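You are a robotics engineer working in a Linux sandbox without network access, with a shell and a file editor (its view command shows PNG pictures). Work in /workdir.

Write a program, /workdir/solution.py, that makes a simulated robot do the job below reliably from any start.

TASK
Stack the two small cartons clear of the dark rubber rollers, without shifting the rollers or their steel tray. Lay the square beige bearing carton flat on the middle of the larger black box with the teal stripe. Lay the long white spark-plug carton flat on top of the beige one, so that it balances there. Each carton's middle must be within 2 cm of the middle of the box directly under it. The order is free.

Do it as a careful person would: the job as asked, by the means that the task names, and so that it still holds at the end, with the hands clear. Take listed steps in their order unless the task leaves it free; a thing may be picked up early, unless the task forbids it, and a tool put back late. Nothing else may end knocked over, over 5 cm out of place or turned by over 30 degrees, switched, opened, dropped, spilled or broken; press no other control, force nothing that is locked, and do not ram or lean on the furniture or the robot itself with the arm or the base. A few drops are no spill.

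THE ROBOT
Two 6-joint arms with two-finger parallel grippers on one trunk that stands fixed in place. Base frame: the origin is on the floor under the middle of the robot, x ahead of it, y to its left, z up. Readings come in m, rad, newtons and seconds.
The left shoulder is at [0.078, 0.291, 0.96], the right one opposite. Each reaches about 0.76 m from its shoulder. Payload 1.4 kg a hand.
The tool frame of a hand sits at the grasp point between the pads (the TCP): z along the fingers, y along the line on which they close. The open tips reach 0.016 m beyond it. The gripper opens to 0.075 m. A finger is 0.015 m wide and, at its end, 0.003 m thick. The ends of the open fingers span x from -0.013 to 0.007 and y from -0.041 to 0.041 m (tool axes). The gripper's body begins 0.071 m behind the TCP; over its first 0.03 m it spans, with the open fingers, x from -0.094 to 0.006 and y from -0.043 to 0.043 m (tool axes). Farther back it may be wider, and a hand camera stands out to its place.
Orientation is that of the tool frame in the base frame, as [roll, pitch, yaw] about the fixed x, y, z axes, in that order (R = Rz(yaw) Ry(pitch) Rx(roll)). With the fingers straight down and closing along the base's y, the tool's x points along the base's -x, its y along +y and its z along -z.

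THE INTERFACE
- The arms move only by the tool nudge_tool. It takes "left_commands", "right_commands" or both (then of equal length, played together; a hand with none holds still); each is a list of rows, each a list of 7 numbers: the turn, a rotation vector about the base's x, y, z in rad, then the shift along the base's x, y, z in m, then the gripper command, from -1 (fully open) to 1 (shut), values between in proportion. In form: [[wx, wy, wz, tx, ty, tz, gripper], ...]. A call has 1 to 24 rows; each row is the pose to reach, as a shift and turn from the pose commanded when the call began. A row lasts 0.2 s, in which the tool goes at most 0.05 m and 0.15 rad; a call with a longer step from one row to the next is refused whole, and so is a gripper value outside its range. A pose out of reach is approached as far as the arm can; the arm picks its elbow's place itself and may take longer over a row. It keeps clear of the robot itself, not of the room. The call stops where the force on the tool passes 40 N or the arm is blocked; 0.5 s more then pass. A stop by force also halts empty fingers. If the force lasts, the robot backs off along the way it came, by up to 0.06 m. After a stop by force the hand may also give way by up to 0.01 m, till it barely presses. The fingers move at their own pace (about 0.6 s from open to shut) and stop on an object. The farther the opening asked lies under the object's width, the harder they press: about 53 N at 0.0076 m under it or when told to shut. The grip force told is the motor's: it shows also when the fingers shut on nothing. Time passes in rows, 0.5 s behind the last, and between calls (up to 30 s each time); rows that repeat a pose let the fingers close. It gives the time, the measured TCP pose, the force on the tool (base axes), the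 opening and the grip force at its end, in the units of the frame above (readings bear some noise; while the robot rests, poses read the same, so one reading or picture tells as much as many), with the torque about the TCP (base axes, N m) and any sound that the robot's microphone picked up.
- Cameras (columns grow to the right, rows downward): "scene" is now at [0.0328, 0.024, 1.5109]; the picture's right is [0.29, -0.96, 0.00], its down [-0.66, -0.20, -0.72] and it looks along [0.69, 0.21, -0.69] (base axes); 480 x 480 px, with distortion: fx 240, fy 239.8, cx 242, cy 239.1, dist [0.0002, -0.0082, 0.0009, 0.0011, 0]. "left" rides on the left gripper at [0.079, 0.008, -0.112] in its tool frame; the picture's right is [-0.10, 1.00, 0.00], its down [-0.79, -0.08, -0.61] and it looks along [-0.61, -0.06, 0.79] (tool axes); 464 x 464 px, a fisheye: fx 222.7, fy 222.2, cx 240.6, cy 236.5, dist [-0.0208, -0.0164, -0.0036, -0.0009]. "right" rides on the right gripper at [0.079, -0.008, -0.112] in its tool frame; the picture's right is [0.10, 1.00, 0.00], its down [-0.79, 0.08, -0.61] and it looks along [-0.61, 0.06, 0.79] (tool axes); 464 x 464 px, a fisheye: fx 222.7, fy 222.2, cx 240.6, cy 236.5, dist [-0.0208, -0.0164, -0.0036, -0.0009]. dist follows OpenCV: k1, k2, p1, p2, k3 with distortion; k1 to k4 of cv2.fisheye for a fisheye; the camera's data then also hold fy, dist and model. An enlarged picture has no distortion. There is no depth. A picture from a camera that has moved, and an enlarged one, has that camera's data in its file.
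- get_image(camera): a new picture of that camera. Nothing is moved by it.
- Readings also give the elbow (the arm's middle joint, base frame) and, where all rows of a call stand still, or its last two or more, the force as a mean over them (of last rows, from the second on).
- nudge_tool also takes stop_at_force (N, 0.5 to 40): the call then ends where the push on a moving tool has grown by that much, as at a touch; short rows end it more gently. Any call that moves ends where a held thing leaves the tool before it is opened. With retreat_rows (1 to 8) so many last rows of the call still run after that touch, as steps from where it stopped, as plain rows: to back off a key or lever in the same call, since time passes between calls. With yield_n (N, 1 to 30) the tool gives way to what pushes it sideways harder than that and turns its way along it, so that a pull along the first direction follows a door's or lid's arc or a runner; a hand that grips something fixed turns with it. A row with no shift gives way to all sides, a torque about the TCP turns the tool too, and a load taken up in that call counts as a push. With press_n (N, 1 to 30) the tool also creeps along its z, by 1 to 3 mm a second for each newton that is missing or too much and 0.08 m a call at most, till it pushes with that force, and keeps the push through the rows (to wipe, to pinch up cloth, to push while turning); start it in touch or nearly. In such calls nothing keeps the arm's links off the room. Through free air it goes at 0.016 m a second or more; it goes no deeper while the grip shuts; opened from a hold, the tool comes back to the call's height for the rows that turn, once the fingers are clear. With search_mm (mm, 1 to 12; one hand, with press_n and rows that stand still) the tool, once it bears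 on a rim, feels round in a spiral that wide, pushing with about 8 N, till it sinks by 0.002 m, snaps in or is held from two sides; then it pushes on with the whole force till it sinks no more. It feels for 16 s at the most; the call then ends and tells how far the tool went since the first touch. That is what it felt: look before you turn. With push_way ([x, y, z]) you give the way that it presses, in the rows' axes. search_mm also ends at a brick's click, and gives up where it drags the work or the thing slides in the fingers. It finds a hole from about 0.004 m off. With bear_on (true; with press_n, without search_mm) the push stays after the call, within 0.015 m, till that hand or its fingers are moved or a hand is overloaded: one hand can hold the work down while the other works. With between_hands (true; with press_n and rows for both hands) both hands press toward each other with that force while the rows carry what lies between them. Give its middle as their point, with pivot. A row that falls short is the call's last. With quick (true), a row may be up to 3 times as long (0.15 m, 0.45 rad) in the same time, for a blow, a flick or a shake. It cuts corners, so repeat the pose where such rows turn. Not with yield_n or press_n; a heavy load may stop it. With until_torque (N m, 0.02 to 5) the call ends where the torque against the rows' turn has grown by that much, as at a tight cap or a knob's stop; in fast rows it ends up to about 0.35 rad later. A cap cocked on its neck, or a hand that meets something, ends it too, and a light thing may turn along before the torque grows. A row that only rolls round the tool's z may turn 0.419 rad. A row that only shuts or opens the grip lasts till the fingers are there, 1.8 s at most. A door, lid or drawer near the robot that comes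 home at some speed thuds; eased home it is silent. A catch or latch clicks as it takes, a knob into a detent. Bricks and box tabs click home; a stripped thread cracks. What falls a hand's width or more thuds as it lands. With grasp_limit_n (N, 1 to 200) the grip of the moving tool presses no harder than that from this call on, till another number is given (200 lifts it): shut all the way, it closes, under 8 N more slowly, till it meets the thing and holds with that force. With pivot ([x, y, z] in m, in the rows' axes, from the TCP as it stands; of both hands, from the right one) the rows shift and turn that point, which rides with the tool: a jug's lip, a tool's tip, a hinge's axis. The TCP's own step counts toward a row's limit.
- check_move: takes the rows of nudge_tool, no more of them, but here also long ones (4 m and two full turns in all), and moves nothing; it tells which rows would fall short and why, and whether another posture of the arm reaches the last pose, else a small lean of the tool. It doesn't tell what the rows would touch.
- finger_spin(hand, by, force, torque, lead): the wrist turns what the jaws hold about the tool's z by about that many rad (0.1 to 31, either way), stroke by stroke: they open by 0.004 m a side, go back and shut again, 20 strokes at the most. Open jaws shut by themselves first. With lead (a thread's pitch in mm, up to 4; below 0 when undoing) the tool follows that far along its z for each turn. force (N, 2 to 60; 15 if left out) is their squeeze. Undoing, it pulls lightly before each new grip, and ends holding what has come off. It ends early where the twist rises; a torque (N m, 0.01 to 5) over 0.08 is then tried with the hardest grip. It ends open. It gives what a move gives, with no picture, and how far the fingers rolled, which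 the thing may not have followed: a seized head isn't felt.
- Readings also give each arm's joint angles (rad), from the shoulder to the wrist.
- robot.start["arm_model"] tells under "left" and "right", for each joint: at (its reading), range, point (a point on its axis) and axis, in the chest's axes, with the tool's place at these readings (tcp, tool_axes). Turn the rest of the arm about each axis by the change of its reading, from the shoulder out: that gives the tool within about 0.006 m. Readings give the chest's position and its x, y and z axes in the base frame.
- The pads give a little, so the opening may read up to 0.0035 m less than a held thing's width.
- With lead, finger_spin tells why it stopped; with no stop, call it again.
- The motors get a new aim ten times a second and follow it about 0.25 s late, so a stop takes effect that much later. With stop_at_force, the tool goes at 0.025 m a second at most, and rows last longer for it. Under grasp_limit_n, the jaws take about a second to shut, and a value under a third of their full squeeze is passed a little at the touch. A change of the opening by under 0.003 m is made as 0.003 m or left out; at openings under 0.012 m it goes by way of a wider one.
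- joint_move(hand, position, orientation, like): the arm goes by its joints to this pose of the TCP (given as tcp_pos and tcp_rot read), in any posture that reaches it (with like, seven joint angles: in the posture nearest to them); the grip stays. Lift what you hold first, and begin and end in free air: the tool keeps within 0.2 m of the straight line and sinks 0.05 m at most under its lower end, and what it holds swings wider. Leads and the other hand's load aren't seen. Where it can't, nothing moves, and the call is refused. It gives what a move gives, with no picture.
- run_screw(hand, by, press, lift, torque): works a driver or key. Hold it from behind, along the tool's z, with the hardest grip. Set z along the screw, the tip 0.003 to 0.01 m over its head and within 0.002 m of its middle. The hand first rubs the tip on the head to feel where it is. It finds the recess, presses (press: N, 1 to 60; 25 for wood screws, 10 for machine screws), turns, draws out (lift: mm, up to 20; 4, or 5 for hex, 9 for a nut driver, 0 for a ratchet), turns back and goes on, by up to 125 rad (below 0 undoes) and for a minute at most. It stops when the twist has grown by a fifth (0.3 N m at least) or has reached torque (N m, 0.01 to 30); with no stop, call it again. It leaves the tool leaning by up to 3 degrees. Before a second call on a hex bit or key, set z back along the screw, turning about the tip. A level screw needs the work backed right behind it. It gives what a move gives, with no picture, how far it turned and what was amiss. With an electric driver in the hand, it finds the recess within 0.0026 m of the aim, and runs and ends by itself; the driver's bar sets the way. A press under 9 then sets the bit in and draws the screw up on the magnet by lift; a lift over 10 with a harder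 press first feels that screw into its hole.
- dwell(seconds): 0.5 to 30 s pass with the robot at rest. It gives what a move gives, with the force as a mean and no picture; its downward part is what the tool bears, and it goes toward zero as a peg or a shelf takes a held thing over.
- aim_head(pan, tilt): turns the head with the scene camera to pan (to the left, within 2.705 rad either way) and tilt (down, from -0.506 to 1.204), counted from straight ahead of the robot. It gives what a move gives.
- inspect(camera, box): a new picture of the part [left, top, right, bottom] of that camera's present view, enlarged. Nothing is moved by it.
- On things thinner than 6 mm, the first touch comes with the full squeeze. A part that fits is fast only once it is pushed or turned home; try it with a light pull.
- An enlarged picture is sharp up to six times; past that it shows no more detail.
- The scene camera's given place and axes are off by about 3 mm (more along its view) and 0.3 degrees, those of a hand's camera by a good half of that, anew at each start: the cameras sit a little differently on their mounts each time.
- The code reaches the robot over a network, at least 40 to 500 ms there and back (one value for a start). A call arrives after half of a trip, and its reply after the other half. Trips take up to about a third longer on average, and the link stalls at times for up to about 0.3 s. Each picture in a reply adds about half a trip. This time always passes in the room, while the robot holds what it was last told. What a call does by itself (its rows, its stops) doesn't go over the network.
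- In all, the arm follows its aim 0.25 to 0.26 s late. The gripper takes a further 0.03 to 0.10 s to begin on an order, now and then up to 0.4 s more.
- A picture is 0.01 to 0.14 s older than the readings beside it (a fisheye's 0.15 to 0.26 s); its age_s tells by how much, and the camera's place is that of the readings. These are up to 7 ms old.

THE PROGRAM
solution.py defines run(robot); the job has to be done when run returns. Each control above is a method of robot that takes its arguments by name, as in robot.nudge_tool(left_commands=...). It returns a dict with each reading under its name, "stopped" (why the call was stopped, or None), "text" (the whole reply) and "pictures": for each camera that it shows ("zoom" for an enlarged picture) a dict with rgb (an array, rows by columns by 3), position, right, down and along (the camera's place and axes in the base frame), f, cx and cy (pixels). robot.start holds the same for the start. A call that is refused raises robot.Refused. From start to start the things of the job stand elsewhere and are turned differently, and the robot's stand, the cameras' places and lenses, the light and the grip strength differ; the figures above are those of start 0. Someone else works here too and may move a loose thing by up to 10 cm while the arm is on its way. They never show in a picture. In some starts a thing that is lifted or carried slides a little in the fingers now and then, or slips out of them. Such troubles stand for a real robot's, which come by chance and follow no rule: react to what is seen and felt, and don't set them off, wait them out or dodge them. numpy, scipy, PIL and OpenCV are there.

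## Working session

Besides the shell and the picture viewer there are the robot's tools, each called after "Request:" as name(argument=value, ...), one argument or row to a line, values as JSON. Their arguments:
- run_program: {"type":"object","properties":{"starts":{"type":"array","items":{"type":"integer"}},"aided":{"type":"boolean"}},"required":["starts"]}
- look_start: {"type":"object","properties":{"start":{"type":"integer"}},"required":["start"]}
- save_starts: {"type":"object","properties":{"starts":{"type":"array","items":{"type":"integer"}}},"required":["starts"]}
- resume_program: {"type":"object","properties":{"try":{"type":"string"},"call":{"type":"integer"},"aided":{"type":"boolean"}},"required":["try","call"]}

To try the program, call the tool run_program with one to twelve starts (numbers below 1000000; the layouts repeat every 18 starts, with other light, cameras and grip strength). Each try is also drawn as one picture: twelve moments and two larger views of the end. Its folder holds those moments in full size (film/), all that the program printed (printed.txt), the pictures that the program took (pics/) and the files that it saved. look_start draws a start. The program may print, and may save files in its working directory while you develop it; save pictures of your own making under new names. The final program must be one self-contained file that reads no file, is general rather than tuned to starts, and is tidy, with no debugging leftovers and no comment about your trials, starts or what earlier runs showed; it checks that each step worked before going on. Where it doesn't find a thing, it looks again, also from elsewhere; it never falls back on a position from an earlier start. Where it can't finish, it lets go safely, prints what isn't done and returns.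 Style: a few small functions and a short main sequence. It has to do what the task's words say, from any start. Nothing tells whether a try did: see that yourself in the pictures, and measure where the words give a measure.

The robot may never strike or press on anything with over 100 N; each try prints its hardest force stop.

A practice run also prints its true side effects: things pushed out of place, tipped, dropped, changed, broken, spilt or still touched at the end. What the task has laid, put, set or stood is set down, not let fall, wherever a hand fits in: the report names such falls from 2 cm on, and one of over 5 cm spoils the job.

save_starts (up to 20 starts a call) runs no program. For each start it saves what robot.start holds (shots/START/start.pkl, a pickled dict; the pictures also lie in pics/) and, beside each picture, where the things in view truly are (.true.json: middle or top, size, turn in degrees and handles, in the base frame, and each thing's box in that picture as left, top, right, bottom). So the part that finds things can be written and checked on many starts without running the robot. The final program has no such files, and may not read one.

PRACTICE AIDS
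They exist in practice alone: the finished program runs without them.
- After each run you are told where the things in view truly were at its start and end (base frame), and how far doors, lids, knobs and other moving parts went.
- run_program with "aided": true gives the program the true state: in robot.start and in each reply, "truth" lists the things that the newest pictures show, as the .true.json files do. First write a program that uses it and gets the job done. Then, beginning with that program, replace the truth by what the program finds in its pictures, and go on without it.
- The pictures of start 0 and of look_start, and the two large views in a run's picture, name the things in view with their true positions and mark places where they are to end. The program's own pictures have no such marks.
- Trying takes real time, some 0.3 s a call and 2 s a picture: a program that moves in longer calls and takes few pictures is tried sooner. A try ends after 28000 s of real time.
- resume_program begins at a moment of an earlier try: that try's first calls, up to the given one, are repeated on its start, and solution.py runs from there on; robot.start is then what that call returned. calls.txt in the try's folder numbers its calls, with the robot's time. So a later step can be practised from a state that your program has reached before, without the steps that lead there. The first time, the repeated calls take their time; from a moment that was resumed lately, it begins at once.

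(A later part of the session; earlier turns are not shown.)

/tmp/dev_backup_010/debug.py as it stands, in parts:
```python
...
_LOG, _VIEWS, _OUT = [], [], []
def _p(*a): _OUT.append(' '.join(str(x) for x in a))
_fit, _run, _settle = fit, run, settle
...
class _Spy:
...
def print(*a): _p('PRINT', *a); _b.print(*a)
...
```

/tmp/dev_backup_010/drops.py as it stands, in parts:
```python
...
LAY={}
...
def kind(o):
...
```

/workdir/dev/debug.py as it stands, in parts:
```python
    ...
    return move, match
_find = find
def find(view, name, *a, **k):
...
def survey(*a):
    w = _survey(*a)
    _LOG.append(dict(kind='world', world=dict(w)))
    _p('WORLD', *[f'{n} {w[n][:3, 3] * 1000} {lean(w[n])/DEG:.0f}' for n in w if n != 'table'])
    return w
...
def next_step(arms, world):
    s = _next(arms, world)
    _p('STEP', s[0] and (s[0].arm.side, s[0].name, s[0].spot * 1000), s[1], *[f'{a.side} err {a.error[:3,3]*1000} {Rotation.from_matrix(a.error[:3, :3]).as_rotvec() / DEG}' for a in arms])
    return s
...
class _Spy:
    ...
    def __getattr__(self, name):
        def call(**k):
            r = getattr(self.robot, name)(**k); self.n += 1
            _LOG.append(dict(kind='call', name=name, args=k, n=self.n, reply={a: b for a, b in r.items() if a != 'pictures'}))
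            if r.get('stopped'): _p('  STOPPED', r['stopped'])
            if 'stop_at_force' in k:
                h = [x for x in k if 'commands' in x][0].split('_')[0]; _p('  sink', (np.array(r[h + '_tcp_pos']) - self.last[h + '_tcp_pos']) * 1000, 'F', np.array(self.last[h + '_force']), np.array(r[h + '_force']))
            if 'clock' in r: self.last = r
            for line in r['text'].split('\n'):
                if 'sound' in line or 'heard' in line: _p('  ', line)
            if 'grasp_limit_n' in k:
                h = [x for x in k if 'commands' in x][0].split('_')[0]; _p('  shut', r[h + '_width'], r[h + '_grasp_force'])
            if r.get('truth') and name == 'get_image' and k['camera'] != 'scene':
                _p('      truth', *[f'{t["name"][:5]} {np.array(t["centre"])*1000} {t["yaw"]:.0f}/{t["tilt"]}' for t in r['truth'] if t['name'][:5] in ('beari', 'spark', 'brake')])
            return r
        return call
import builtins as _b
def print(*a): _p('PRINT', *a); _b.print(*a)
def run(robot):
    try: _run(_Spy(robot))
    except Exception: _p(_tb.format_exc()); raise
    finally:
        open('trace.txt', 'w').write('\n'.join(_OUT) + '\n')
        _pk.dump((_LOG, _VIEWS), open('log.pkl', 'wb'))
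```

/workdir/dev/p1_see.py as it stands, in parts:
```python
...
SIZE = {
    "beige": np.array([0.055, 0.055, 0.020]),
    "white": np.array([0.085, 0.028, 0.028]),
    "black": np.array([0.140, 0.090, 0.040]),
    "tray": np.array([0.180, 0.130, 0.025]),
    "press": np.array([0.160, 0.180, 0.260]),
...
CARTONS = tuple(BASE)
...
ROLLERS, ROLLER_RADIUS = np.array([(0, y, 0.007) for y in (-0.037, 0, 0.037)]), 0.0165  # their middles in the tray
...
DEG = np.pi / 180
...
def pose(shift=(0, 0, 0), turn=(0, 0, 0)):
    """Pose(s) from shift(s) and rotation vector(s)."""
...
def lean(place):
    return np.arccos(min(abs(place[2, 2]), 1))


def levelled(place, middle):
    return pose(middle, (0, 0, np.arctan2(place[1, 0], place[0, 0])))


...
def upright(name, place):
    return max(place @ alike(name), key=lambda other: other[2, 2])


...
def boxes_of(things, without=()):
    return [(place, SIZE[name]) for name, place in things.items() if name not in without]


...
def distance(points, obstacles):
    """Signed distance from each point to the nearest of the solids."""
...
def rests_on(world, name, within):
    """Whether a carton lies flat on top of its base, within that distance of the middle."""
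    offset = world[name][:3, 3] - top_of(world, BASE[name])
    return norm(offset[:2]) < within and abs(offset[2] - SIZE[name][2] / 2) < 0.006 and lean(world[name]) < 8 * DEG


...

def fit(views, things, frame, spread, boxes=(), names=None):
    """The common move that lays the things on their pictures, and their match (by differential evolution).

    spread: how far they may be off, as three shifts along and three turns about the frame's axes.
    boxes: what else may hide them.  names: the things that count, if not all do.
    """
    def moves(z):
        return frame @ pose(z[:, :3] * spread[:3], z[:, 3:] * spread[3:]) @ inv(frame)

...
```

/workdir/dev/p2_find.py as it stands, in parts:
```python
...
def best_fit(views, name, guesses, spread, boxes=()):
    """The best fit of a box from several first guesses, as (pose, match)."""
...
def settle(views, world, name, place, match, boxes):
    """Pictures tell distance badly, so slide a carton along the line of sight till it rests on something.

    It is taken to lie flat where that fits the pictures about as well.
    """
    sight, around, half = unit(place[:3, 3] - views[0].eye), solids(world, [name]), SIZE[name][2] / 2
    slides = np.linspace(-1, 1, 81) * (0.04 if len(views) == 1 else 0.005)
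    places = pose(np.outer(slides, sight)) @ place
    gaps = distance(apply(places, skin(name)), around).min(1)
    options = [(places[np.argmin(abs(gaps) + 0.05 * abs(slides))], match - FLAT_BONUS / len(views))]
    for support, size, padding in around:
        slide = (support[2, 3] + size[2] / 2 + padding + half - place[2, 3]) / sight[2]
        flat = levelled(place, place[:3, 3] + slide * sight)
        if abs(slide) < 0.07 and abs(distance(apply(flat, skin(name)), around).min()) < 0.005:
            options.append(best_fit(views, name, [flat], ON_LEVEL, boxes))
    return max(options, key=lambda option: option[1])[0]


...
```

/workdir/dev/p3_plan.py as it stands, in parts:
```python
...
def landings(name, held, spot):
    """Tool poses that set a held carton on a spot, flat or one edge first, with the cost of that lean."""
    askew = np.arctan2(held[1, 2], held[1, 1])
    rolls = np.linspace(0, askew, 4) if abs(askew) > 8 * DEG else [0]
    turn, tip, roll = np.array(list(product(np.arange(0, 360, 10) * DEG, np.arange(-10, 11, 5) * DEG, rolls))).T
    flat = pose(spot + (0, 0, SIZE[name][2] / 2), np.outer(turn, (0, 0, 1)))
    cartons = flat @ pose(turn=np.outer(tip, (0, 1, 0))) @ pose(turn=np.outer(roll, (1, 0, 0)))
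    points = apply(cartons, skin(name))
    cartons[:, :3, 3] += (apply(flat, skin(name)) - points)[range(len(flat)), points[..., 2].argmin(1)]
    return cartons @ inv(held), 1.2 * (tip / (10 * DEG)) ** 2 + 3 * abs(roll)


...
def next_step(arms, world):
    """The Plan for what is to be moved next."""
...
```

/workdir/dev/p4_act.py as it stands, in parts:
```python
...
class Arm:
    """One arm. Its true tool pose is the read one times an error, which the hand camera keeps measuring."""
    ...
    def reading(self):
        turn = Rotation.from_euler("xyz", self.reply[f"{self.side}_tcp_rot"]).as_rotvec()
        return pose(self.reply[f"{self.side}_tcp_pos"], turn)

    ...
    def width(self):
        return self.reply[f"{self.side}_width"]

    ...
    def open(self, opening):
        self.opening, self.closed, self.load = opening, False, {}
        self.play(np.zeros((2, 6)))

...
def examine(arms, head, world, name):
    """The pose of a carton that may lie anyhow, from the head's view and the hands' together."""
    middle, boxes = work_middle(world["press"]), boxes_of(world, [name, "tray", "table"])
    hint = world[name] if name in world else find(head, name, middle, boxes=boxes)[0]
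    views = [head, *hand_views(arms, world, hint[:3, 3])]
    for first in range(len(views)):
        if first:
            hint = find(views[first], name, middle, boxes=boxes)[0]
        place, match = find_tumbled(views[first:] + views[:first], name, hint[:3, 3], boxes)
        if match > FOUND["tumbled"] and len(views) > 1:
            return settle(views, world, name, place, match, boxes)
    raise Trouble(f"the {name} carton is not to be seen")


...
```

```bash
def transfer(plan, world):
    """Carry out a Plan. If the carton cannot be laid as planned, it is put on the table."""
    pick(plan, world)
    try:
        lay(plan.arm, world, plan.name, plan.base, plan.spot)
    except Trouble:
        if plan.arm.holds(plan.name):
            lay(plan.arm, world, plan.name, "table", spare_spot(plan.arm, world, plan.name, plan.base))
        raise


def run(robot):
    arms, undone, disturbed = [Arm(robot, "left"), Arm(robot, "right")], CARTONS, False
    for attempt in range(ATTEMPTS + 1):
        try:
            for arm in arms:
                arm.park()
            world = survey(robot, arms, disturbed)
            undone = [name for name in CARTONS if not rests_on(world, name, 0.015)]
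            if not undone or attempt == ATTEMPTS:
                break
            transfer(next_step(arms, world), world)
        except (Trouble, robot.Refused) as trouble:
            disturbed = True
            print(f"Looking again: {trouble}.")
    for name in undone:
        print(f"Not done: the {name} carton does not lie on the middle of the {BASE[name]} box.")
    if not undone:
        print("Both cartons are stacked on the black box.")
E
python3 - <<'E'
s=open('p1_see.py').read()
a=s.index('def upright'); b=s.index('def skin')
s=s[:a]+'''def alike(name):
    """The turns that leave a box looking the same."""
    cube = pose(turn=Rotation.create_group("O").as_rotvec())
    return cube[norm(abs(SIZE[name] @ cube[:, :3, :3]) - SIZE[name], axis=1) < 1e-6]


def upright(name, place):
    return max(place @ alike(name), key=lambda other: other[2, 2])


'''+s[b:]
open('p1_see.py','w').write(s)
E
cat show.py viz.py | head -60; cat t_plan.py t_zoom.py
```

```text
"""show.py rundir view_idx... : overlays of the last fit per name in those views -> /tmp/m.png"""
import sys
from viz import *
import core
def render(d,ids,size=400,cols=4,crop=True):
    LOG,V=pickle.load(open(d+'/log.pkl','rb')); ims=[]
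    for i in ids or range(len(V)):
        c=dict(V[i]); im=cv2.resize((255*(c['rgb']/255)**.75).astype(np.uint8),None,fx=2,fy=2); txt=[]
        for e in LOG:
            if e.get('view')==i and e['who']!='find':
                c.update(position=e['eye'],right=e['axes'][:,0],down=e['axes'][:,1],along=e['axes'][:,2])
                col=(0,255,255) if len(e['things'])>1 else (255,0,0)
                for n,P in e['things'].items(): draw(im,c,e['move']@P,core.SIZE[n],col,2)
                txt.append(f"{'all' if len(e['things'])>1 else n[:2]}{e['match']:.2f}")
        if crop and c.get('model')=='fisheye': im=im[:680,130:810].copy()
        cv2.putText(im,f'v{i} '+' '.join(txt),(5,im.shape[0]-10),0,im.shape[0]/900,(255,255,0),2); ims.append(im)
    return ims
if __name__=='__main__':
    ims=render(sys.argv[1],[int(a) for a in sys.argv[2:]])
    cols=min(4,len(ims)); mont(ims,'/tmp/m.png',cols,360 if len(ims)>3 else 480)
import pickle, numpy as np, cv2, itertools
from scipy.spatial.transform import Rotation as Rot
from mont import mont
def proj(c,P):
    d=(np.asarray(P)-c['position'])@np.array([c['right'],c['down'],c['along']]).T
    if c.get('model')=='fisheye':
        r=np.hypot(d[...,0],d[...,1]);t=np.arctan2(r,d[...,2]);k=c['dist']
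        s=t*(1+k[0]*t**2+k[1]*t**4+k[2]*t**6+k[3]*t**8)/r
    else: s=1/d[...,2]
    return np.stack([c['cx']+c['f']*d[...,0]*s,c['cy']+c.get('fy',c['f'])*d[...,1]*s],-1)
def tpose(t):
    T=np.eye(4);T[:3,3]=t['centre'];T[:3,:3]=Rot.from_euler('ZY',[t['yaw'],t['tilt']],degrees=True).as_matrix();return T
def draw(im,c,T,size,col,s=1,off=(0,0)):
    for ax in range(3):
        for a,b in itertools.product([-1,1],repeat=2):
            P=np.zeros((8,3));P[:,ax]=np.linspace(-1,1,8);P[:,(ax+1)%3]=a;P[:,(ax+2)%3]=b
            cl=T[:3,:3].T@(c['position']-T[:3,3]); h=np.array(size)/2
            if a*cl[(ax+1)%3]<h[(ax+1)%3] and b*cl[(ax+2)%3]<h[(ax+2)%3]: continue
            u=proj(c,(P*h)@T[:3,:3].T+T[:3,3])
            cv2.polylines(im,[(((u-off+.5)*s-.5)*16).astype(np.int32)],False,col,1,cv2.LINE_AA,4)
import sys,time,json
exec(open('p1_see.py').read()+open('p2_find.py').read()+open('p3_plan.py').read())
np.set_printoptions(precision=3,suppress=True,linewidth=200)
NM={'bearing box':'beige','spark plug box':'white','brake shoe box':'black','steel parts tray':'tray'}
class A:
    def __init__(s,side): s.side=side; s.error=np.eye(4)
def truth(i):
    T={}
    for c in ['scene','left','right']:
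        for t in json.load(open(f'/workdir/shots/{i}/pics/000_{c}.true.json'))['things']:
            if t['name'] in NM: T[NM[t['name']]]=pose(t['centre'],Rotation.from_euler('ZY',[t['yaw'],t['tilt']],degrees=True).as_rotvec())
    T['tray']=pose(T['white'][:3,3]+[.033,0,-.0375]); T['press']=pose(T['tray'][:3,3]*[1,1,0]+[.24,.13,.93])
    return T
def desc(arm,T,W,name):
    z=T[:3,2]; sp,b,r,_=posture(arm,T[None]); f,h=room(arm,T[None],OPENING[name],solids(W,[name]))
    return f'hd {np.degrees(np.arctan2(-T[0,1],T[1,1])):.0f} tl {np.degrees(np.arccos(-z[2])):.0f} sp {sp[0]*1e3:.0f} f {f[0]*1e3:.0f} h {h[0]*1e3:.0f}'
if __name__=='__main__':
  for i in range(18):
    W=truth(i); arms=[A('left'),A('right')]
    print('--',i)
    for k in range(6):
        if rests_on(W,'beige','black',.012) and rests_on(W,'white','beige',.012): break
        t0=time.time(); st=next_step(arms,W)
        if st is None: print('   STUCK'); break
        name,base,spot=st
        c,arm,g,held,land=best_transfer(arms,W,name,spot)
        print(f'   {name}->{base or spot[:2]} {arm.side} {c:.1f} | {desc(arm,g,W,name)} | {desc(arm,land,W,name)} lean {lean(land@held)/DEG:.0f} {time.time()-t0:.1f}s')
        P=land@held; W[name]=pose(spot+[0,0,SIZE[name][2]/2],(0,0,np.arctan2(P[1,0],P[0,0])))
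import pickle,cv2,numpy as np,sys,time
sys.path.insert(0,'/workdir/dev')
from core import *
import core
np.set_printoptions(precision=0,suppress=True,linewidth=200)
Z=pickle.load(open('/tmp/zooms.pkl','rb'))
_b=core.best_fit; R={}
def bf(view,name,*a,**k):
    r=_b(view,name,*a,**k); R[(sys._getframe(1).f_code.co_name[:2],name[:2])]=r[1]; return r
core.best_fit=bf
for run,i,c,t in Z:
    if len(sys.argv)>1 and not any(a in run for a in sys.argv[1:]): continue
    R.clear(); t0=time.time(); v=View(c); press,m=find(v,'press',(.83,.08),(.12,.12)); w={"press": press, "table": pose(press[:3, 3] + TABLE)}
    read_table(v,w); T={x['name'][:5]:x for x in t}; s=''
    for n,k in (('beige','beari'),('white','spark'),('black','brake')):
        if n in w and k in T: s+=f" {n[:2]} {(w[n][:3,3]-T[k]['centre'])*1000} {lean(w[n])/DEG:.0f}/{T[k]['tilt']}"
        else: s+=f" {n[:2]} {'found' if n in w else 'MISSING'}"
    print(run[4:],i,s,' '.join(f'{a}{b}{m:.2f}'.replace('0.','.') for (a,b),m in R.items() if b!='pr'),f'{time.time()-t0:.0f}s')
```

```bash
cd /workdir/dev; python3 - <<'E'
s=open('p3_plan.py').read()
s=s.replace("askew = np.arctan2(held[1, 2], held[1, 1])","askew = np.arctan2(-held[1, 2], held[1, 1])")
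open('p3_plan.py','w').write(s)
s=open('p2_find.py').read()
a=s.index("    for support, size, padding in around:"); b=s.index("            options.append(best_fit(views")
s=s[:a]+'''    roller_bed = (world["tray"] @ pose(ROLLERS[1]), (0.12, 0.107, 2 * ROLLER_RADIUS))
    supports = [(*box, 0) for box in (roller_bed, *boxes_of(world, [name]))]
    for support, size, _ in supports:
        slide = (support[2, 3] + size[2] / 2 + half - place[2, 3]) / sight[2]
        flat = levelled(place, place[:3, 3] + slide * sight)
        if abs(slide) < 0.07 and abs(distance(flat[:3, 3], supports) - half) < 0.002:
'''+s[b:]
open('p2_find.py','w').write(s)
s=open('p4_act.py').read()
s=s.replace('boxes_of(world, [name, "tray", "table"])','boxes_of(world, [name])')
open('p4_act.py','w').write(s)

s=open('debug.py').read()
a=s.index('def fit('); b=s.index('_find = find')
s=s[:a]+'''def _idx(view):
    if not any(v is view.camera for v in _VIEWS): _VIEWS.append(view.camera)
    return [i for i, v in enumerate(_VIEWS) if v is view.camera][0]
def _ori(P): return Rotation.from_matrix(P[:3, :3]).as_euler('ZYX', degrees=True)
def fit(views, things, frame, spread, boxes=(), names=None):
    move, match = _fit(views, things, frame, spread, boxes, names)
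    every, things, view = dict(things), {n: things[n] for n in names or things}, views[0]
    idx = _idx(view)
    who = _sys._getframe(1).f_code.co_name
    if who == 'best_fit': who = _sys._getframe(2).f_code.co_name
    if who in ('stack_in', 'find_tumbled'): who = 'find'
    _LOG.append(dict(kind='fit', who=who, view=idx, eye=view.eye, axes=view.axes, things=dict(things), frame=frame, spread=spread, boxes=list(boxes), move=move, match=match, every=every))
    if who != 'find':
        m = inv(frame) @ move @ frame
        _p(f'    v{idx} {who} {"+".join(things) if len(things)==1 else "all"} {match:.2f} d', m[:3, 3] * 1000, Rotation.from_matrix(m[:3, :3]).as_rotvec() / DEG)
    return move, match
_tumbled = find_tumbled
def find_tumbled(views, name, middle, boxes):
    place, match = _tumbled(views, name, middle, boxes)
    for v in views: _LOG.append(dict(kind='find', view=_idx(v), eye=v.eye, axes=v.axes, things={name: place}, move=np.eye(4), match=match, who='tumbled'))
    _LOG.append(dict(kind='tumbled', views=[(_idx(v), v.eye, v.axes) for v in views], name=name, middle=middle, boxes=boxes, place=place, match=match))
    _p(f'    TUMBLED v{[_idx(v) for v in views]} {name} {match:.2f}', place[:3, 3] * 1000, _ori(place))
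    return place, match
'''+s[b:]
s=s.replace("""_p('STEP', s[0] and (s[0].arm.side, s[0].name, s[0].spot * 1000), s[1], *[""","""_p('STEP', (s.arm.side, s.name, s.spot * 1000), s.base, f'cost {s.grasp.cost:.1f} open {s.grasp.opening*1000:.0f} rel', _ori(inv(world[s.name]) @ s.grasp.place @ s.grasp.held), *[""")
s=s.replace("""{lean(w[n])/DEG:.0f}' for n in w if n != 'table'])""","""{_ori(w[n]).round() if n in CARTONS else ""}' for n in w if n not in ('table', 'press')])""")
s=s.replace("k['camera'] != 'scene':","(k['camera'] != 'scene' or True):")
s=s.replace("import builtins as _b",'''# injected drops: the fingers open for a moment in a random stage of a carry
_DROP = {}
_carry, _play = carry, Arm.play
def carry(arm, world, name, landing):
    if _DROP['left'].get(name, 0) > 0 and landing[2, 3] > .835:
        _DROP['left'][name] -= 1
        _DROP['at'] = _DROP['rng'].uniform(0.02, _DROP_UPTO) * norm((landing - arm.place())[:2, 3]); _DROP['from'] = arm.reading()[:3, 3]
    _carry(arm, world, name, landing)
    _DROP.pop('at', None)
def _pl(self, steps, **options):
    if 'at' in _DROP and self.load:
        gone = norm((self.reading()[:3, 3] + np.asarray(steps)[:, 3:] - _DROP['from'])[:, :2], axis=1)
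        if gone.max() > _DROP['at']:
            k = int(np.argmax(gone > _DROP.pop('at'))); steps = [*steps, steps[-1], steps[-1], steps[-1], steps[-1]]
            rows = [[*map(float, s), 1 - 2 * min(self.width() + .014, .075) / .075 if k <= i < k + 3 else 1.0] for i, s in enumerate(steps)]
            _p('  INJECTED DROP row', k)
            self.reply = self.robot.nudge_tool(**{f"{self.side}_commands": rows})
            return self.reply['stopped']
    return _play(self, steps, **options)
Arm.play = _pl
import builtins as _b''')
s=s.replace("    try: _run(_Spy(robot))","    _DROP.update(left=dict(_DROPS), rng=np.random.default_rng(int(abs(robot.start['pictures']['scene']['position'][0]) * 1e7) + _SALT))\n    try: _run(_Spy(robot))")
open('debug.py','w').write(s)
E
cat > build.sh <<'E'
#!/bin/bash
# build.sh [debug [whitedrops beigedrops salt upto]]
cd /workdir/dev
cat p1_see.py p2_find.py p3_plan.py p4_act.py > core.py
if [ "$1" = debug ]; then (cat core.py; echo "_DROPS, _SALT, _DROP_UPTO = dict(white=${2:-0}, beige=${3:-0}), ${4:-0}, ${5:-0.75}"; cat debug.py) > ../solution.py; else cp core.py ../solution.py; fi
python3 -c "exec(open('/workdir/solution.py').read())"
E
./build.sh debug 1 0 0
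cat > t_plan.py <<'E'
import sys,time
from core import *
from drops import LAY
np.set_printoptions(precision=3,suppress=True,linewidth=200)
class A:
    def __init__(s,side): s.side=side; s.error=np.eye(4)
def solve(W,verbose=True):
    arms=[A('left'),A('right')]; W=dict(W); out=[]
    for k in range(6):
        if all(rests_on(W,n,.012) for n in CARTONS): return out
        try: p=next_step(arms,W)
        except Trouble as t: return out+['STUCK']
        T=p.grasp.place
        out.append(f"{p.arm.side[0]}:{p.name[:2]}>{p.base[:2]}({p.grasp.cost:.1f},hd{np.degrees(np.arctan2(-T[0,1],T[1,1])):.0f},tl{np.degrees(np.arccos(-T[2,2])):.0f},ro{np.degrees(np.arcsin(T[2,1])):.0f},op{p.grasp.opening*1000:.0f})")
        W[p.name]=levelled(p.landing@p.grasp.held,p.spot+[0,0,SIZE[p.name][2]/2])
    return out+['LOOP']
if __name__=='__main__':
    for i in range(18):
        t=time.time(); print(i,*solve(LAY[i]),f'{time.time()-t:.1f}s')
E
python3 t_plan.py
cat > t_drop.py <<'E'
import pickle,sys,time
from core import *
from drops import kind
from t_plan import solve
from collections import Counter,defaultdict
D=[o for o in pickle.load(open('drops.pkl','rb')) if o['name']==sys.argv[1]][::int(sys.argv[2])]
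res=defaultdict(Counter); T=[]
for o in D:
    w=dict(o['world'])
    for c in CARTONS: w[c]=upright(c,w[c])
    t=time.time(); r=solve(w); T.append(time.time()-t)
    res[kind(o)]['STUCK' if r and r[-1] in('STUCK','LOOP') else len(r)]+=1
    if len(sys.argv)>3 and sys.argv[3] in kind(o): print(o['s'],kind(o),*r)
for k,v in res.items(): print(k,dict(v))
print('time',np.mean(T),max(T))
E
python3 t_drop.py white 2 rolled > /tmp/w.txt & python3 t_drop.py beige 2; wait; cat /tmp/w.txt
```

```text
0 l:be>bl(2.4,hd-10,tl49,ro-4,op75) l:wh>be(0.2,hd-0,tl39,ro0,op56) 0.1s
1 l:be>bl(1.7,hd-10,tl46,ro-4,op75) l:wh>be(0.1,hd-0,tl33,ro0,op56) 0.2s
2 r:be>bl(1.9,hd-0,tl40,ro0,op75) l:wh>be(0.4,hd-0,tl51,ro0,op56) 0.2s
3 r:wh>ta(0.1,hd-0,tl33,ro0,op56) r:be>bl(1.8,hd-0,tl49,ro0,op75) r:wh>be(0.3,hd10,tl63,ro0,op56) 0.4s
4 l:be>bl(2.4,hd-10,tl49,ro-4,op75) l:wh>be(0.2,hd-0,tl39,ro0,op56) 0.2s
5 l:be>bl(2.7,hd-10,tl46,ro-4,op75) l:wh>be(0.2,hd-0,tl42,ro0,op56) 0.2s
6 r:wh>ta(0.1,hd-0,tl33,ro0,op56) r:be>bl(1.8,hd-0,tl49,ro0,op75) r:wh>be(0.2,hd10,tl57,ro0,op56) 0.5s
7 l:be>bl(2.2,hd-6,tl52,ro-2,op75) l:wh>be(0.2,hd-0,tl39,ro0,op56) 0.1s
8 l:be>bl(2.2,hd-6,tl52,ro-2,op75) r:wh>be(0.2,hd-0,tl45,ro0,op56) 0.1s
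9 r:be>bl(1.9,hd-0,tl40,ro0,op75) l:wh>be(0.4,hd-0,tl51,ro0,op56) 0.2s
10 l:be>bl(2.4,hd-10,tl49,ro-4,op75) l:wh>be(0.2,hd-0,tl39,ro0,op56) 0.1s
11 r:be>bl(1.9,hd6,tl37,ro2,op75) r:wh>be(0.2,hd-0,tl45,ro0,op56) 0.1s
12 l:be>bl(1.7,hd-10,tl46,ro-4,op75) l:wh>be(0.1,hd-0,tl30,ro0,op56) 0.1s
13 l:be>bl(2.7,hd-10,tl46,ro-4,op75) l:wh>be(0.2,hd-0,tl42,ro0,op56) 0.2s
14 l:be>bl(2.4,hd-10,tl49,ro-4,op75) l:wh>be(0.2,hd-0,tl39,ro0,op56) 0.2s
15 r:be>bl(1.9,hd6,tl37,ro2,op75) r:wh>be(0.3,hd-0,tl54,ro0,op56) 0.2s
16 r:wh>ta(0.1,hd-0,tl36,ro0,op56) r:be>bl(1.8,hd-0,tl49,ro0,op75) r:wh>be(0.4,hd40,tl66,ro0,op56) 0.5s
17 l:be>bl(2.2,hd-6,tl52,ro-2,op75) l:wh>be(0.2,hd-0,tl39,ro0,op56) 0.1s
rollers lean<30 {2: 5}
gap flat {2: 27}
rollers lean<60 {2: 3}
black flat {2: 30, 1: 4}
rim lean<60 {2: 1}
gap steep {'STUCK': 10, 2: 1}
gap lean<60 {2: 15, 3: 3}
rim lean<30 {2: 3}
rollers flat {2: 3}
gap lean<30 {2: 2, 3: 1}
time 1.1390266440532826 2.4479193687438965
0 rollers rolled l:wh>be(3.3,hd-0,tl36,ro-0,op59)
1 rollers rolled l:wh>be(2.8,hd-0,tl37,ro-4,op58)
2 rollers rolled l:wh>be(5.0,hd0,tl37,ro-4,op59)
2 rollers rolled l:wh>be(0.7,hd-1,tl43,ro-10,op56)
3 rollers rolled l:wh>be(5.1,hd-0,tl49,ro0,op59)
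4 rollers rolled l:wh>be(3.4,hd-1,tl42,ro4,op59)
4 rollers rolled l:wh>be(2.5,hd-1,tl39,ro-14,op54)
4 rollers rolled l:wh>be(4.0,hd0,tl37,ro-3,op59)
5 rollers rolled l:wh>be(3.2,hd0,tl50,ro15,op58)
5 rollers rolled l:wh>be(3.4,hd0,tl42,ro-0,op59)
5 rollers rolled l:wh>be(2.6,hd-0,tl44,ro-15,op58)
6 gap rolled l:wh>be(3.5,hd10,tl40,ro-25,op48)
6 rollers rolled l:wh>be(3.7,hd0,tl55,ro-4,op59)
6 rim rolled l:wh>be(2.0,hd11,tl44,ro-23,op48)
9 rollers rolled l:wh>be(2.9,hd-0,tl44,ro-15,op58)
9 rollers rolled l:wh>be(3.5,hd-0,tl48,ro-0,op59)
11 gap rolled r:wh>be(0.1,hd30,tl39,ro-17,op56)
12 rollers rolled l:wh>be(5.3,hd-0,tl25,ro3,op59)
12 rollers rolled l:wh>be(2.8,hd-0,tl39,ro-15,op58)
13 rollers rolled l:wh>be(3.4,hd-0,tl42,ro0,op59)
16 rollers rolled l:wh>be(3.6,hd0,tl55,ro-0,op59)
16 rollers rolled l:wh>be(3.2,hd0,tl55,ro5,op58)
17 rollers rolled l:wh>be(3.3,hd-0,tl37,ro0,op59)
17 gap rolled l:wh>be(5.7,hd-11,tl34,ro-4,op59)
17 rollers rolled l:wh>be(5.9,hd-7,tl29,ro-0,op59)
gap flat {1: 47, 'STUCK': 1}
black flat {1: 20, 0: 6}
rollers rolled {1: 21}
gap both {1: 3, 2: 1}
gap rolled {1: 3}
rim rolled {1: 1}
black pitched {1: 2}
gap pitched {1: 2, 2: 1}
time 0.43223499810254135 1.1785473823547363
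```

Request:
run_program(
  starts=[2002,600006,0,1,2,8,11,13],
  aided=true,
)

```text
start 2002: the program ran to its end; ended at 323 s after 171 calls; force stops 0; side effects: none; picture: runs/012_start2002/film.png
truly, at the start (base frame, m): bearing box middle [0.643, -0.022, 0.842], turned 0.0 degrees; brake shoe box middle [0.583, 0.169, 0.82], turned 71.0 degrees; spark plug box middle [0.537, -0.04, 0.85], turned 0.0 degrees; blast air valve middle [0.338, 0.43, 0.935], turned to -0.0 degrees (shut 0.0, open 90.0); handlebar grip middle [0.57, -0.003, 0.819], turned 0.0 degrees; handlebar grip middle [0.57, -0.04, 0.819], turned 0.0 degrees; steel parts tray middle [0.57, -0.04, 0.812], turned 0.0 degrees; handlebar grip middle [0.57, -0.077, 0.819], turned 0.0 degrees
truly, at the end (base frame, m): bearing box middle [0.583, 0.172, 0.85], turned -10.0 degrees; brake shoe box middle [0.583, 0.169, 0.82], turned 71.0 degrees; spark plug box middle [0.582, 0.174, 0.874], turned -10.0 degrees
truly, parts that move: blast air valve turns from 0 (shut) to 90 (open) degrees: -0 at the start, -0 to -0 on the way, -0 at the end; filter press door turns from 0 (shut) to 110 (open) degrees: 0 at the start, 0 to 0 on the way, 0 at the end; filter press key slides from 0 (shut) to 4 (open) mm: -0 at the start, -0 to -0 on the way, -0 at the end; filter press ram slides from 0 (shut) to 155 (open) mm: 0 at the start, 0 to 0 on the way, 0 at the end; waste oil bucket handle turns from 93 (shut) to -93 (open) degrees: 93 at the start, 93 to 93 on the way, 93 at the end
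Looking again: the left arm was stopped in row 5 (left hand): the held thing left the tool; the commanded pose is now the measured one.
Looking again: the white carton is no longer in the hand.
Both cartons are stacked on the black box.

start 600006: the program ran to its end; ended at 227 s after 132 calls; force stops 0; side effects: none; picture: runs/012_start600006/film.png
truly, at the start (base frame, m): bearing box middle [0.643, 0.028, 0.842], turned 0.0 degrees; brake shoe box middle [0.557, 0.194, 0.82], turned -2.0 degrees; spark plug box middle [0.537, 0.01, 0.85], turned 0.0 degrees; blast air valve middle [0.338, 0.48, 0.935], turned to -0.0 degrees (shut 0.0, open 90.0); handlebar grip middle [0.57, 0.047, 0.819], turned 0.0 degrees; handlebar grip middle [0.57, -0.027, 0.819], turned 0.0 degrees; handlebar grip middle [0.57, 0.01, 0.819], turned 0.0 degrees; steel parts tray middle [0.57, 0.01, 0.812], turned 0.0 degrees; filter press door middle [0.724, 0.137, 0.934], turned to 0.0 degrees (shut 0.0, open 110.0); filter press key middle [0.726, 0.14, 1.13], slid to -0.0 (shut 0.0, open 0.004)
truly, at the end (base frame, m): bearing box middle [0.558, 0.194, 0.85], turned -9.0 degrees; brake shoe box middle [0.557, 0.194, 0.82], turned -2.0 degrees; spark plug box middle [0.559, 0.198, 0.874], turned -11.0 degrees; blast air valve middle [0.338, 0.48, 0.935], turned to -0.0 degrees (shut 0.0, open 90.0)
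truly, parts that move: blast air valve turns from 0 (shut) to 90 (open) degrees: -0 at the start, -0 to -0 on the way, -0 at the end; filter press door turns from 0 (shut) to 110 (open) degrees: 0 at the start, 0 to 0 on the way, 0 at the end; filter press key slides from 0 (shut) to 4 (open) mm: -0 at the start, -0 to -0 on the way, -0 at the end; filter press ram slides from 0 (shut) to 155 (open) mm: 0 at the start, 0 to 0 on the way, 0 at the end; waste oil bucket handle turns from 93 (shut) to -93 (open) degrees: 93 at the start, 93 to 93 on the way, 93 at the end
Looking again: the white carton is no longer in the hand.
Both cartons are stacked on the black box.

start 0: the program ran to its end; ended at 198 s after 125 calls; force stops 0; side effects: none; picture: runs/012_start0/film.png
truly, at the start (base frame, m): bearing box middle [0.643, -0.022, 0.842], turned 0.0 degrees; brake shoe box middle [0.585, 0.178, 0.82], turned -124.0 degrees; spark plug box middle [0.537, -0.04, 0.85], turned 0.0 degrees; blast air valve middle [0.338, 0.43, 0.935], turned to -0.0 degrees (shut 0.0, open 90.0); handlebar grip middle [0.57, -0.003, 0.819], turned 0.0 degrees; handlebar grip middle [0.57, -0.04, 0.819], turned 0.0 degrees; steel parts tray middle [0.57, -0.04, 0.812], turned 0.0 degrees; handlebar grip middle [0.57, -0.077, 0.819], turned 0.0 degrees; filter press door middle [0.724, 0.087, 0.934], turned to 0.0 degrees (shut 0.0, open 110.0)
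truly, at the end (base frame, m): bearing box middle [0.583, 0.178, 0.85], turned 0.0 degrees; brake shoe box middle [0.585, 0.178, 0.82], turned -124.0 degrees; spark plug box middle [0.581, 0.182, 0.874], turned -8.0 degrees
truly, parts that move: blast air valve turns from 0 (shut) to 90 (open) degrees: -0 at the start, -0 to -0 on the way, -0 at the end; filter press door turns from 0 (shut) to 110 (open) degrees: 0 at the start, 0 to 0 on the way, 0 at the end; filter press key slides from 0 (shut) to 4 (open) mm: -0 at the start, -0 to -0 on the way, -0 at the end; filter press ram slides from 0 (shut) to 155 (open) mm: 0 at the start, 0 to 0 on the way, 0 at the end; waste oil bucket handle turns from 93 (shut) to -93 (open) degrees: 93 at the start, 93 to 93 on the way, 93 at the end
Looking again: the white carton is no longer in the hand.
Both cartons are stacked on the black box.

start 1: the program ran to its end; ended at 274 s after 140 calls; force stops 0; side effects: none; picture: runs/012_start1/film.png
truly, at the start (base frame, m): bearing box middle [0.643, 0.028, 0.842], turned 0.0 degrees; brake shoe box middle [0.616, 0.183, 0.82], turned -116.0 degrees; spark plug box middle [0.537, 0.01, 0.85], turned 0.0 degrees; blast air valve middle [0.338, 0.48, 0.935], turned to -0.0 degrees (shut 0.0, open 90.0); handlebar grip middle [0.57, -0.027, 0.819], turned 0.0 degrees; handlebar grip middle [0.57, 0.01, 0.819], turned 0.0 degrees; steel parts tray middle [0.57, 0.01, 0.812], turned 0.0 degrees; handlebar grip middle [0.57, 0.047, 0.819], turned 0.0 degrees
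truly, at the end (base frame, m): bearing box middle [0.613, 0.184, 0.85], turned -9.0 degrees; brake shoe box middle [0.616, 0.183, 0.82], turned -116.0 degrees; spark plug box middle [0.613, 0.186, 0.874], turned 0.0 degrees; blast air valve middle [0.338, 0.48, 0.935], turned to -0.0 degrees (shut 0.0, open 90.0)
truly, parts that move: blast air valve turns from 0 (shut) to 90 (open) degrees: -0 at the start, -0 to -0 on the way, -0 at the end; filter press door turns from 0 (shut) to 110 (open) degrees: 0 at the start, 0 to 0 on the way, 0 at the end; filter press key slides from 0 (shut) to 4 (open) mm: -0 at the start, -0 to -0 on the way, -0 at the end; filter press ram slides from 0 (shut) to 155 (open) mm: 0 at the start, 0 to 0 on the way, 0 at the end; waste oil bucket handle turns from 93 (shut) to -93 (open) degrees: 93 at the start, 93 to 93 on the way, 93 at the end
Looking again: the white carton is no longer in the hand.
Both cartons are stacked on the black box.

start 2: the program ran to its end; ended at 384 s after 211 calls; force stops 0; side effects: none; picture: runs/012_start2/film.png
truly, at the start (base frame, m): bearing box middle [0.643, -0.072, 0.842], turned 0.0 degrees; brake shoe box middle [0.596, 0.163, 0.82], turned 75.0 degrees; spark plug box middle [0.537, -0.09, 0.85], turned 0.0 degrees; blast air valve middle [0.338, 0.38, 0.935], turned to -0.0 degrees (shut 0.0, open 90.0); handlebar grip middle [0.57, -0.053, 0.819], turned 0.0 degrees; handlebar grip middle [0.57, -0.09, 0.819], turned 0.0 degrees; steel parts tray middle [0.57, -0.09, 0.812], turned 0.0 degrees; handlebar grip middle [0.57, -0.127, 0.819], turned 0.0 degrees; filter press door middle [0.724, 0.037, 0.934], turned to 0.0 degrees (shut 0.0, open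 110.0)
truly, at the end (base frame, m): bearing box middle [0.597, 0.16, 0.85], turned 12.0 degrees; brake shoe box middle [0.596, 0.163, 0.82], turned 75.0 degrees; spark plug box middle [0.593, 0.166, 0.874], turned 14.0 degrees; handlebar grip middle [0.57, -0.127, 0.819], turned 0.0 degrees
truly, parts that move: blast air valve turns from 0 (shut) to 90 (open) degrees: -0 at the start, -0 to -0 on the way, -0 at the end; filter press door turns from 0 (shut) to 110 (open) degrees: 0 at the start, 0 to 0 on the way, 0 at the end; filter press key slides from 0 (shut) to 4 (open) mm: -0 at the start, -0 to -0 on the way, -0 at the end; filter press ram slides from 0 (shut) to 155 (open) mm: 0 at the start, 0 to 0 on the way, 0 at the end; waste oil bucket handle turns from 93 (shut) to -93 (open) degrees: 93 at the start, 93 to 93 on the way, 93 at the end
Looking again: the right arm was stopped in row 6 (right hand): the held thing left the tool; the commanded pose is now the measured one.
Looking again: the white carton is no longer in the hand.
Both cartons are stacked on the black box.

start 8: the program ran to its end; ended at 740 s after 328 calls; force stops 0; side effects: none; picture: runs/012_start8/film.png
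truly, at the start (base frame, m): bearing box middle [0.643, -0.022, 0.842], turned 0.0 degrees; brake shoe box middle [0.528, 0.124, 0.82], turned -15.0 degrees; spark plug box middle [0.537, -0.04, 0.85], turned 0.0 degrees; blast air valve middle [0.338, 0.43, 0.935], turned to -0.0 degrees (shut 0.0, open 90.0); handlebar grip middle [0.57, -0.077, 0.819], turned 0.0 degrees; handlebar grip middle [0.57, -0.04, 0.819], turned 0.0 degrees; steel parts tray middle [0.57, -0.04, 0.812], turned 0.0 degrees; handlebar grip middle [0.57, -0.003, 0.819], turned 0.0 degrees; filter press door middle [0.724, 0.087, 0.934], turned to 0.0 degrees (shut 0.0, open 110.0)
truly, at the end (base frame, m): bearing box middle [0.703, -0.021, 0.826], turned 3.0 degrees; brake shoe box middle [0.528, 0.124, 0.82], turned -15.0 degrees; spark plug box middle [0.565, -0.047, 0.85], turned 0.0 degrees
truly, parts that move: blast air valve turns from 0 (shut) to 90 (open) degrees: -0 at the start, -0 to -0 on the way, -0 at the end; filter press door turns from 0 (shut) to 110 (open) degrees: 0 at the start, 0 to 0 on the way, 0 at the end; filter press key slides from 0 (shut) to 4 (open) mm: -0 at the start, -0 to -0 on the way, -0 at the end; filter press ram slides from 0 (shut) to 155 (open) mm: 0 at the start, 0 to 0 on the way, 0 at the end; waste oil bucket handle turns from 93 (shut) to -93 (open) degrees: 93 at the start, 93 to 93 on the way, 93 at the end
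Looking again: the left arm was stopped in row 3 (left hand): the arm was blocked (hand on something outside); the commanded pose is now the measured one.
Looking again: no hand can get at the beige carton.
Looking again: no hand can get at the beige carton.
Looking again: no hand can get at the beige carton.
Looking again: no hand can get at the beige carton.
Looking again: no hand can get at the beige carton.
Looking again: no hand can get at the beige carton.
Looking again: no hand can get at the beige carton.
Looking again: no hand can get at the beige carton.
Looking again: no hand can get at the beige carton.
Looking again: no hand can get at the beige carton.
Looking again: no hand can get at the beige carton.
Not done: the beige carton does not lie on the middle of the black box.
Not done: the white carton does not lie on the middle of the beige box.

start 11: the program ran to its end; ended at 222 s after 133 calls; force stops 0; side effects: none; picture: runs/012_start11/film.png
truly, at the start (base frame, m): bearing box middle [0.643, -0.072, 0.842], turned 0.0 degrees; brake shoe box middle [0.546, 0.092, 0.82], turned 138.0 degrees; spark plug box middle [0.537, -0.09, 0.85], turned 0.0 degrees; blast air valve middle [0.338, 0.38, 0.935], turned to -0.0 degrees (shut 0.0, open 90.0); handlebar grip middle [0.57, -0.127, 0.819], turned 0.0 degrees; handlebar grip middle [0.57, -0.09, 0.819], turned 0.0 degrees; steel parts tray middle [0.57, -0.09, 0.812], turned 0.0 degrees; handlebar grip middle [0.57, -0.053, 0.819], turned 0.0 degrees; filter press door middle [0.724, 0.037, 0.934], turned to 0.0 degrees (shut 0.0, open 110.0); filter press key middle [0.726, 0.04, 1.13], slid to -0.0 (shut 0.0, open 0.004)
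truly, at the end (base frame, m): bearing box middle [0.543, 0.09, 0.85], turned 37.0 degrees; brake shoe box middle [0.546, 0.092, 0.82], turned 138.0 degrees; spark plug box middle [0.545, 0.089, 0.874], turned -21.0 degrees; blast air valve middle [0.338, 0.38, 0.935], turned to -0.0 degrees (shut 0.0, open 90.0); handlebar grip middle [0.57, -0.127, 0.819], turned 0.0 degrees
truly, parts that move: blast air valve turns from 0 (shut) to 90 (open) degrees: -0 at the start, -0 to -0 on the way, -0 at the end; filter press door turns from 0 (shut) to 110 (open) degrees: 0 at the start, 0 to 0 on the way, 0 at the end; filter press key slides from 0 (shut) to 4 (open) mm: -0 at the start, -0 to -0 on the way, -0 at the end; filter press ram slides from 0 (shut) to 155 (open) mm: 0 at the start, 0 to 0 on the way, 0 at the end; waste oil bucket handle turns from 93 (shut) to -93 (open) degrees: 93 at the start, 93 to 93 on the way, 93 at the end
Looking again: the white carton is no longer in the hand.
Both cartons are stacked on the black box.

start 13: the program ran to its end; ended at 209 s after 128 calls; force stops 0; side effects: none; picture: runs/012_start13/film.png
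truly, at the start (base frame, m): bearing box middle [0.643, -0.022, 0.842], turned 0.0 degrees; brake shoe box middle [0.652, 0.136, 0.82], turned 98.0 degrees; spark plug box middle [0.537, -0.04, 0.85], turned 0.0 degrees; blast air valve middle [0.338, 0.43, 0.935], turned to -0.0 degrees (shut 0.0, open 90.0); handlebar grip middle [0.57, -0.077, 0.819], turned 0.0 degrees; handlebar grip middle [0.57, -0.04, 0.819], turned 0.0 degrees; steel parts tray middle [0.57, -0.04, 0.812], turned 0.0 degrees; handlebar grip middle [0.57, -0.003, 0.819], turned 0.0 degrees; filter press door middle [0.724, 0.087, 0.934], turned to 0.0 degrees (shut 0.0, open 110.0)
truly, at the end (base frame, m): bearing box middle [0.648, 0.14, 0.85], turned -7.0 degrees; brake shoe box middle [0.652, 0.136, 0.82], turned 98.0 degrees; spark plug box middle [0.646, 0.141, 0.874], turned -20.0 degrees
truly, parts that move: blast air valve turns from 0 (shut) to 90 (open) degrees: -0 at the start, -0 to -0 on the way, -0 at the end; filter press door turns from 0 (shut) to 110 (open) degrees: 0 at the start, 0 to 0 on the way, 0 at the end; filter press key slides from 0 (shut) to 4 (open) mm: -0 at the start, -0 to -0 on the way, -0 at the end; filter press ram slides from 0 (shut) to 155 (open) mm: 0 at the start, 0 to 0 on the way, 0 at the end; waste oil bucket handle turns from 93 (shut) to -93 (open) degrees: 93 at the start, 93 to 93 on the way, 93 at the end
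Looking again: the white carton is no longer in the hand.
Both cartons are stacked on the black box.
```

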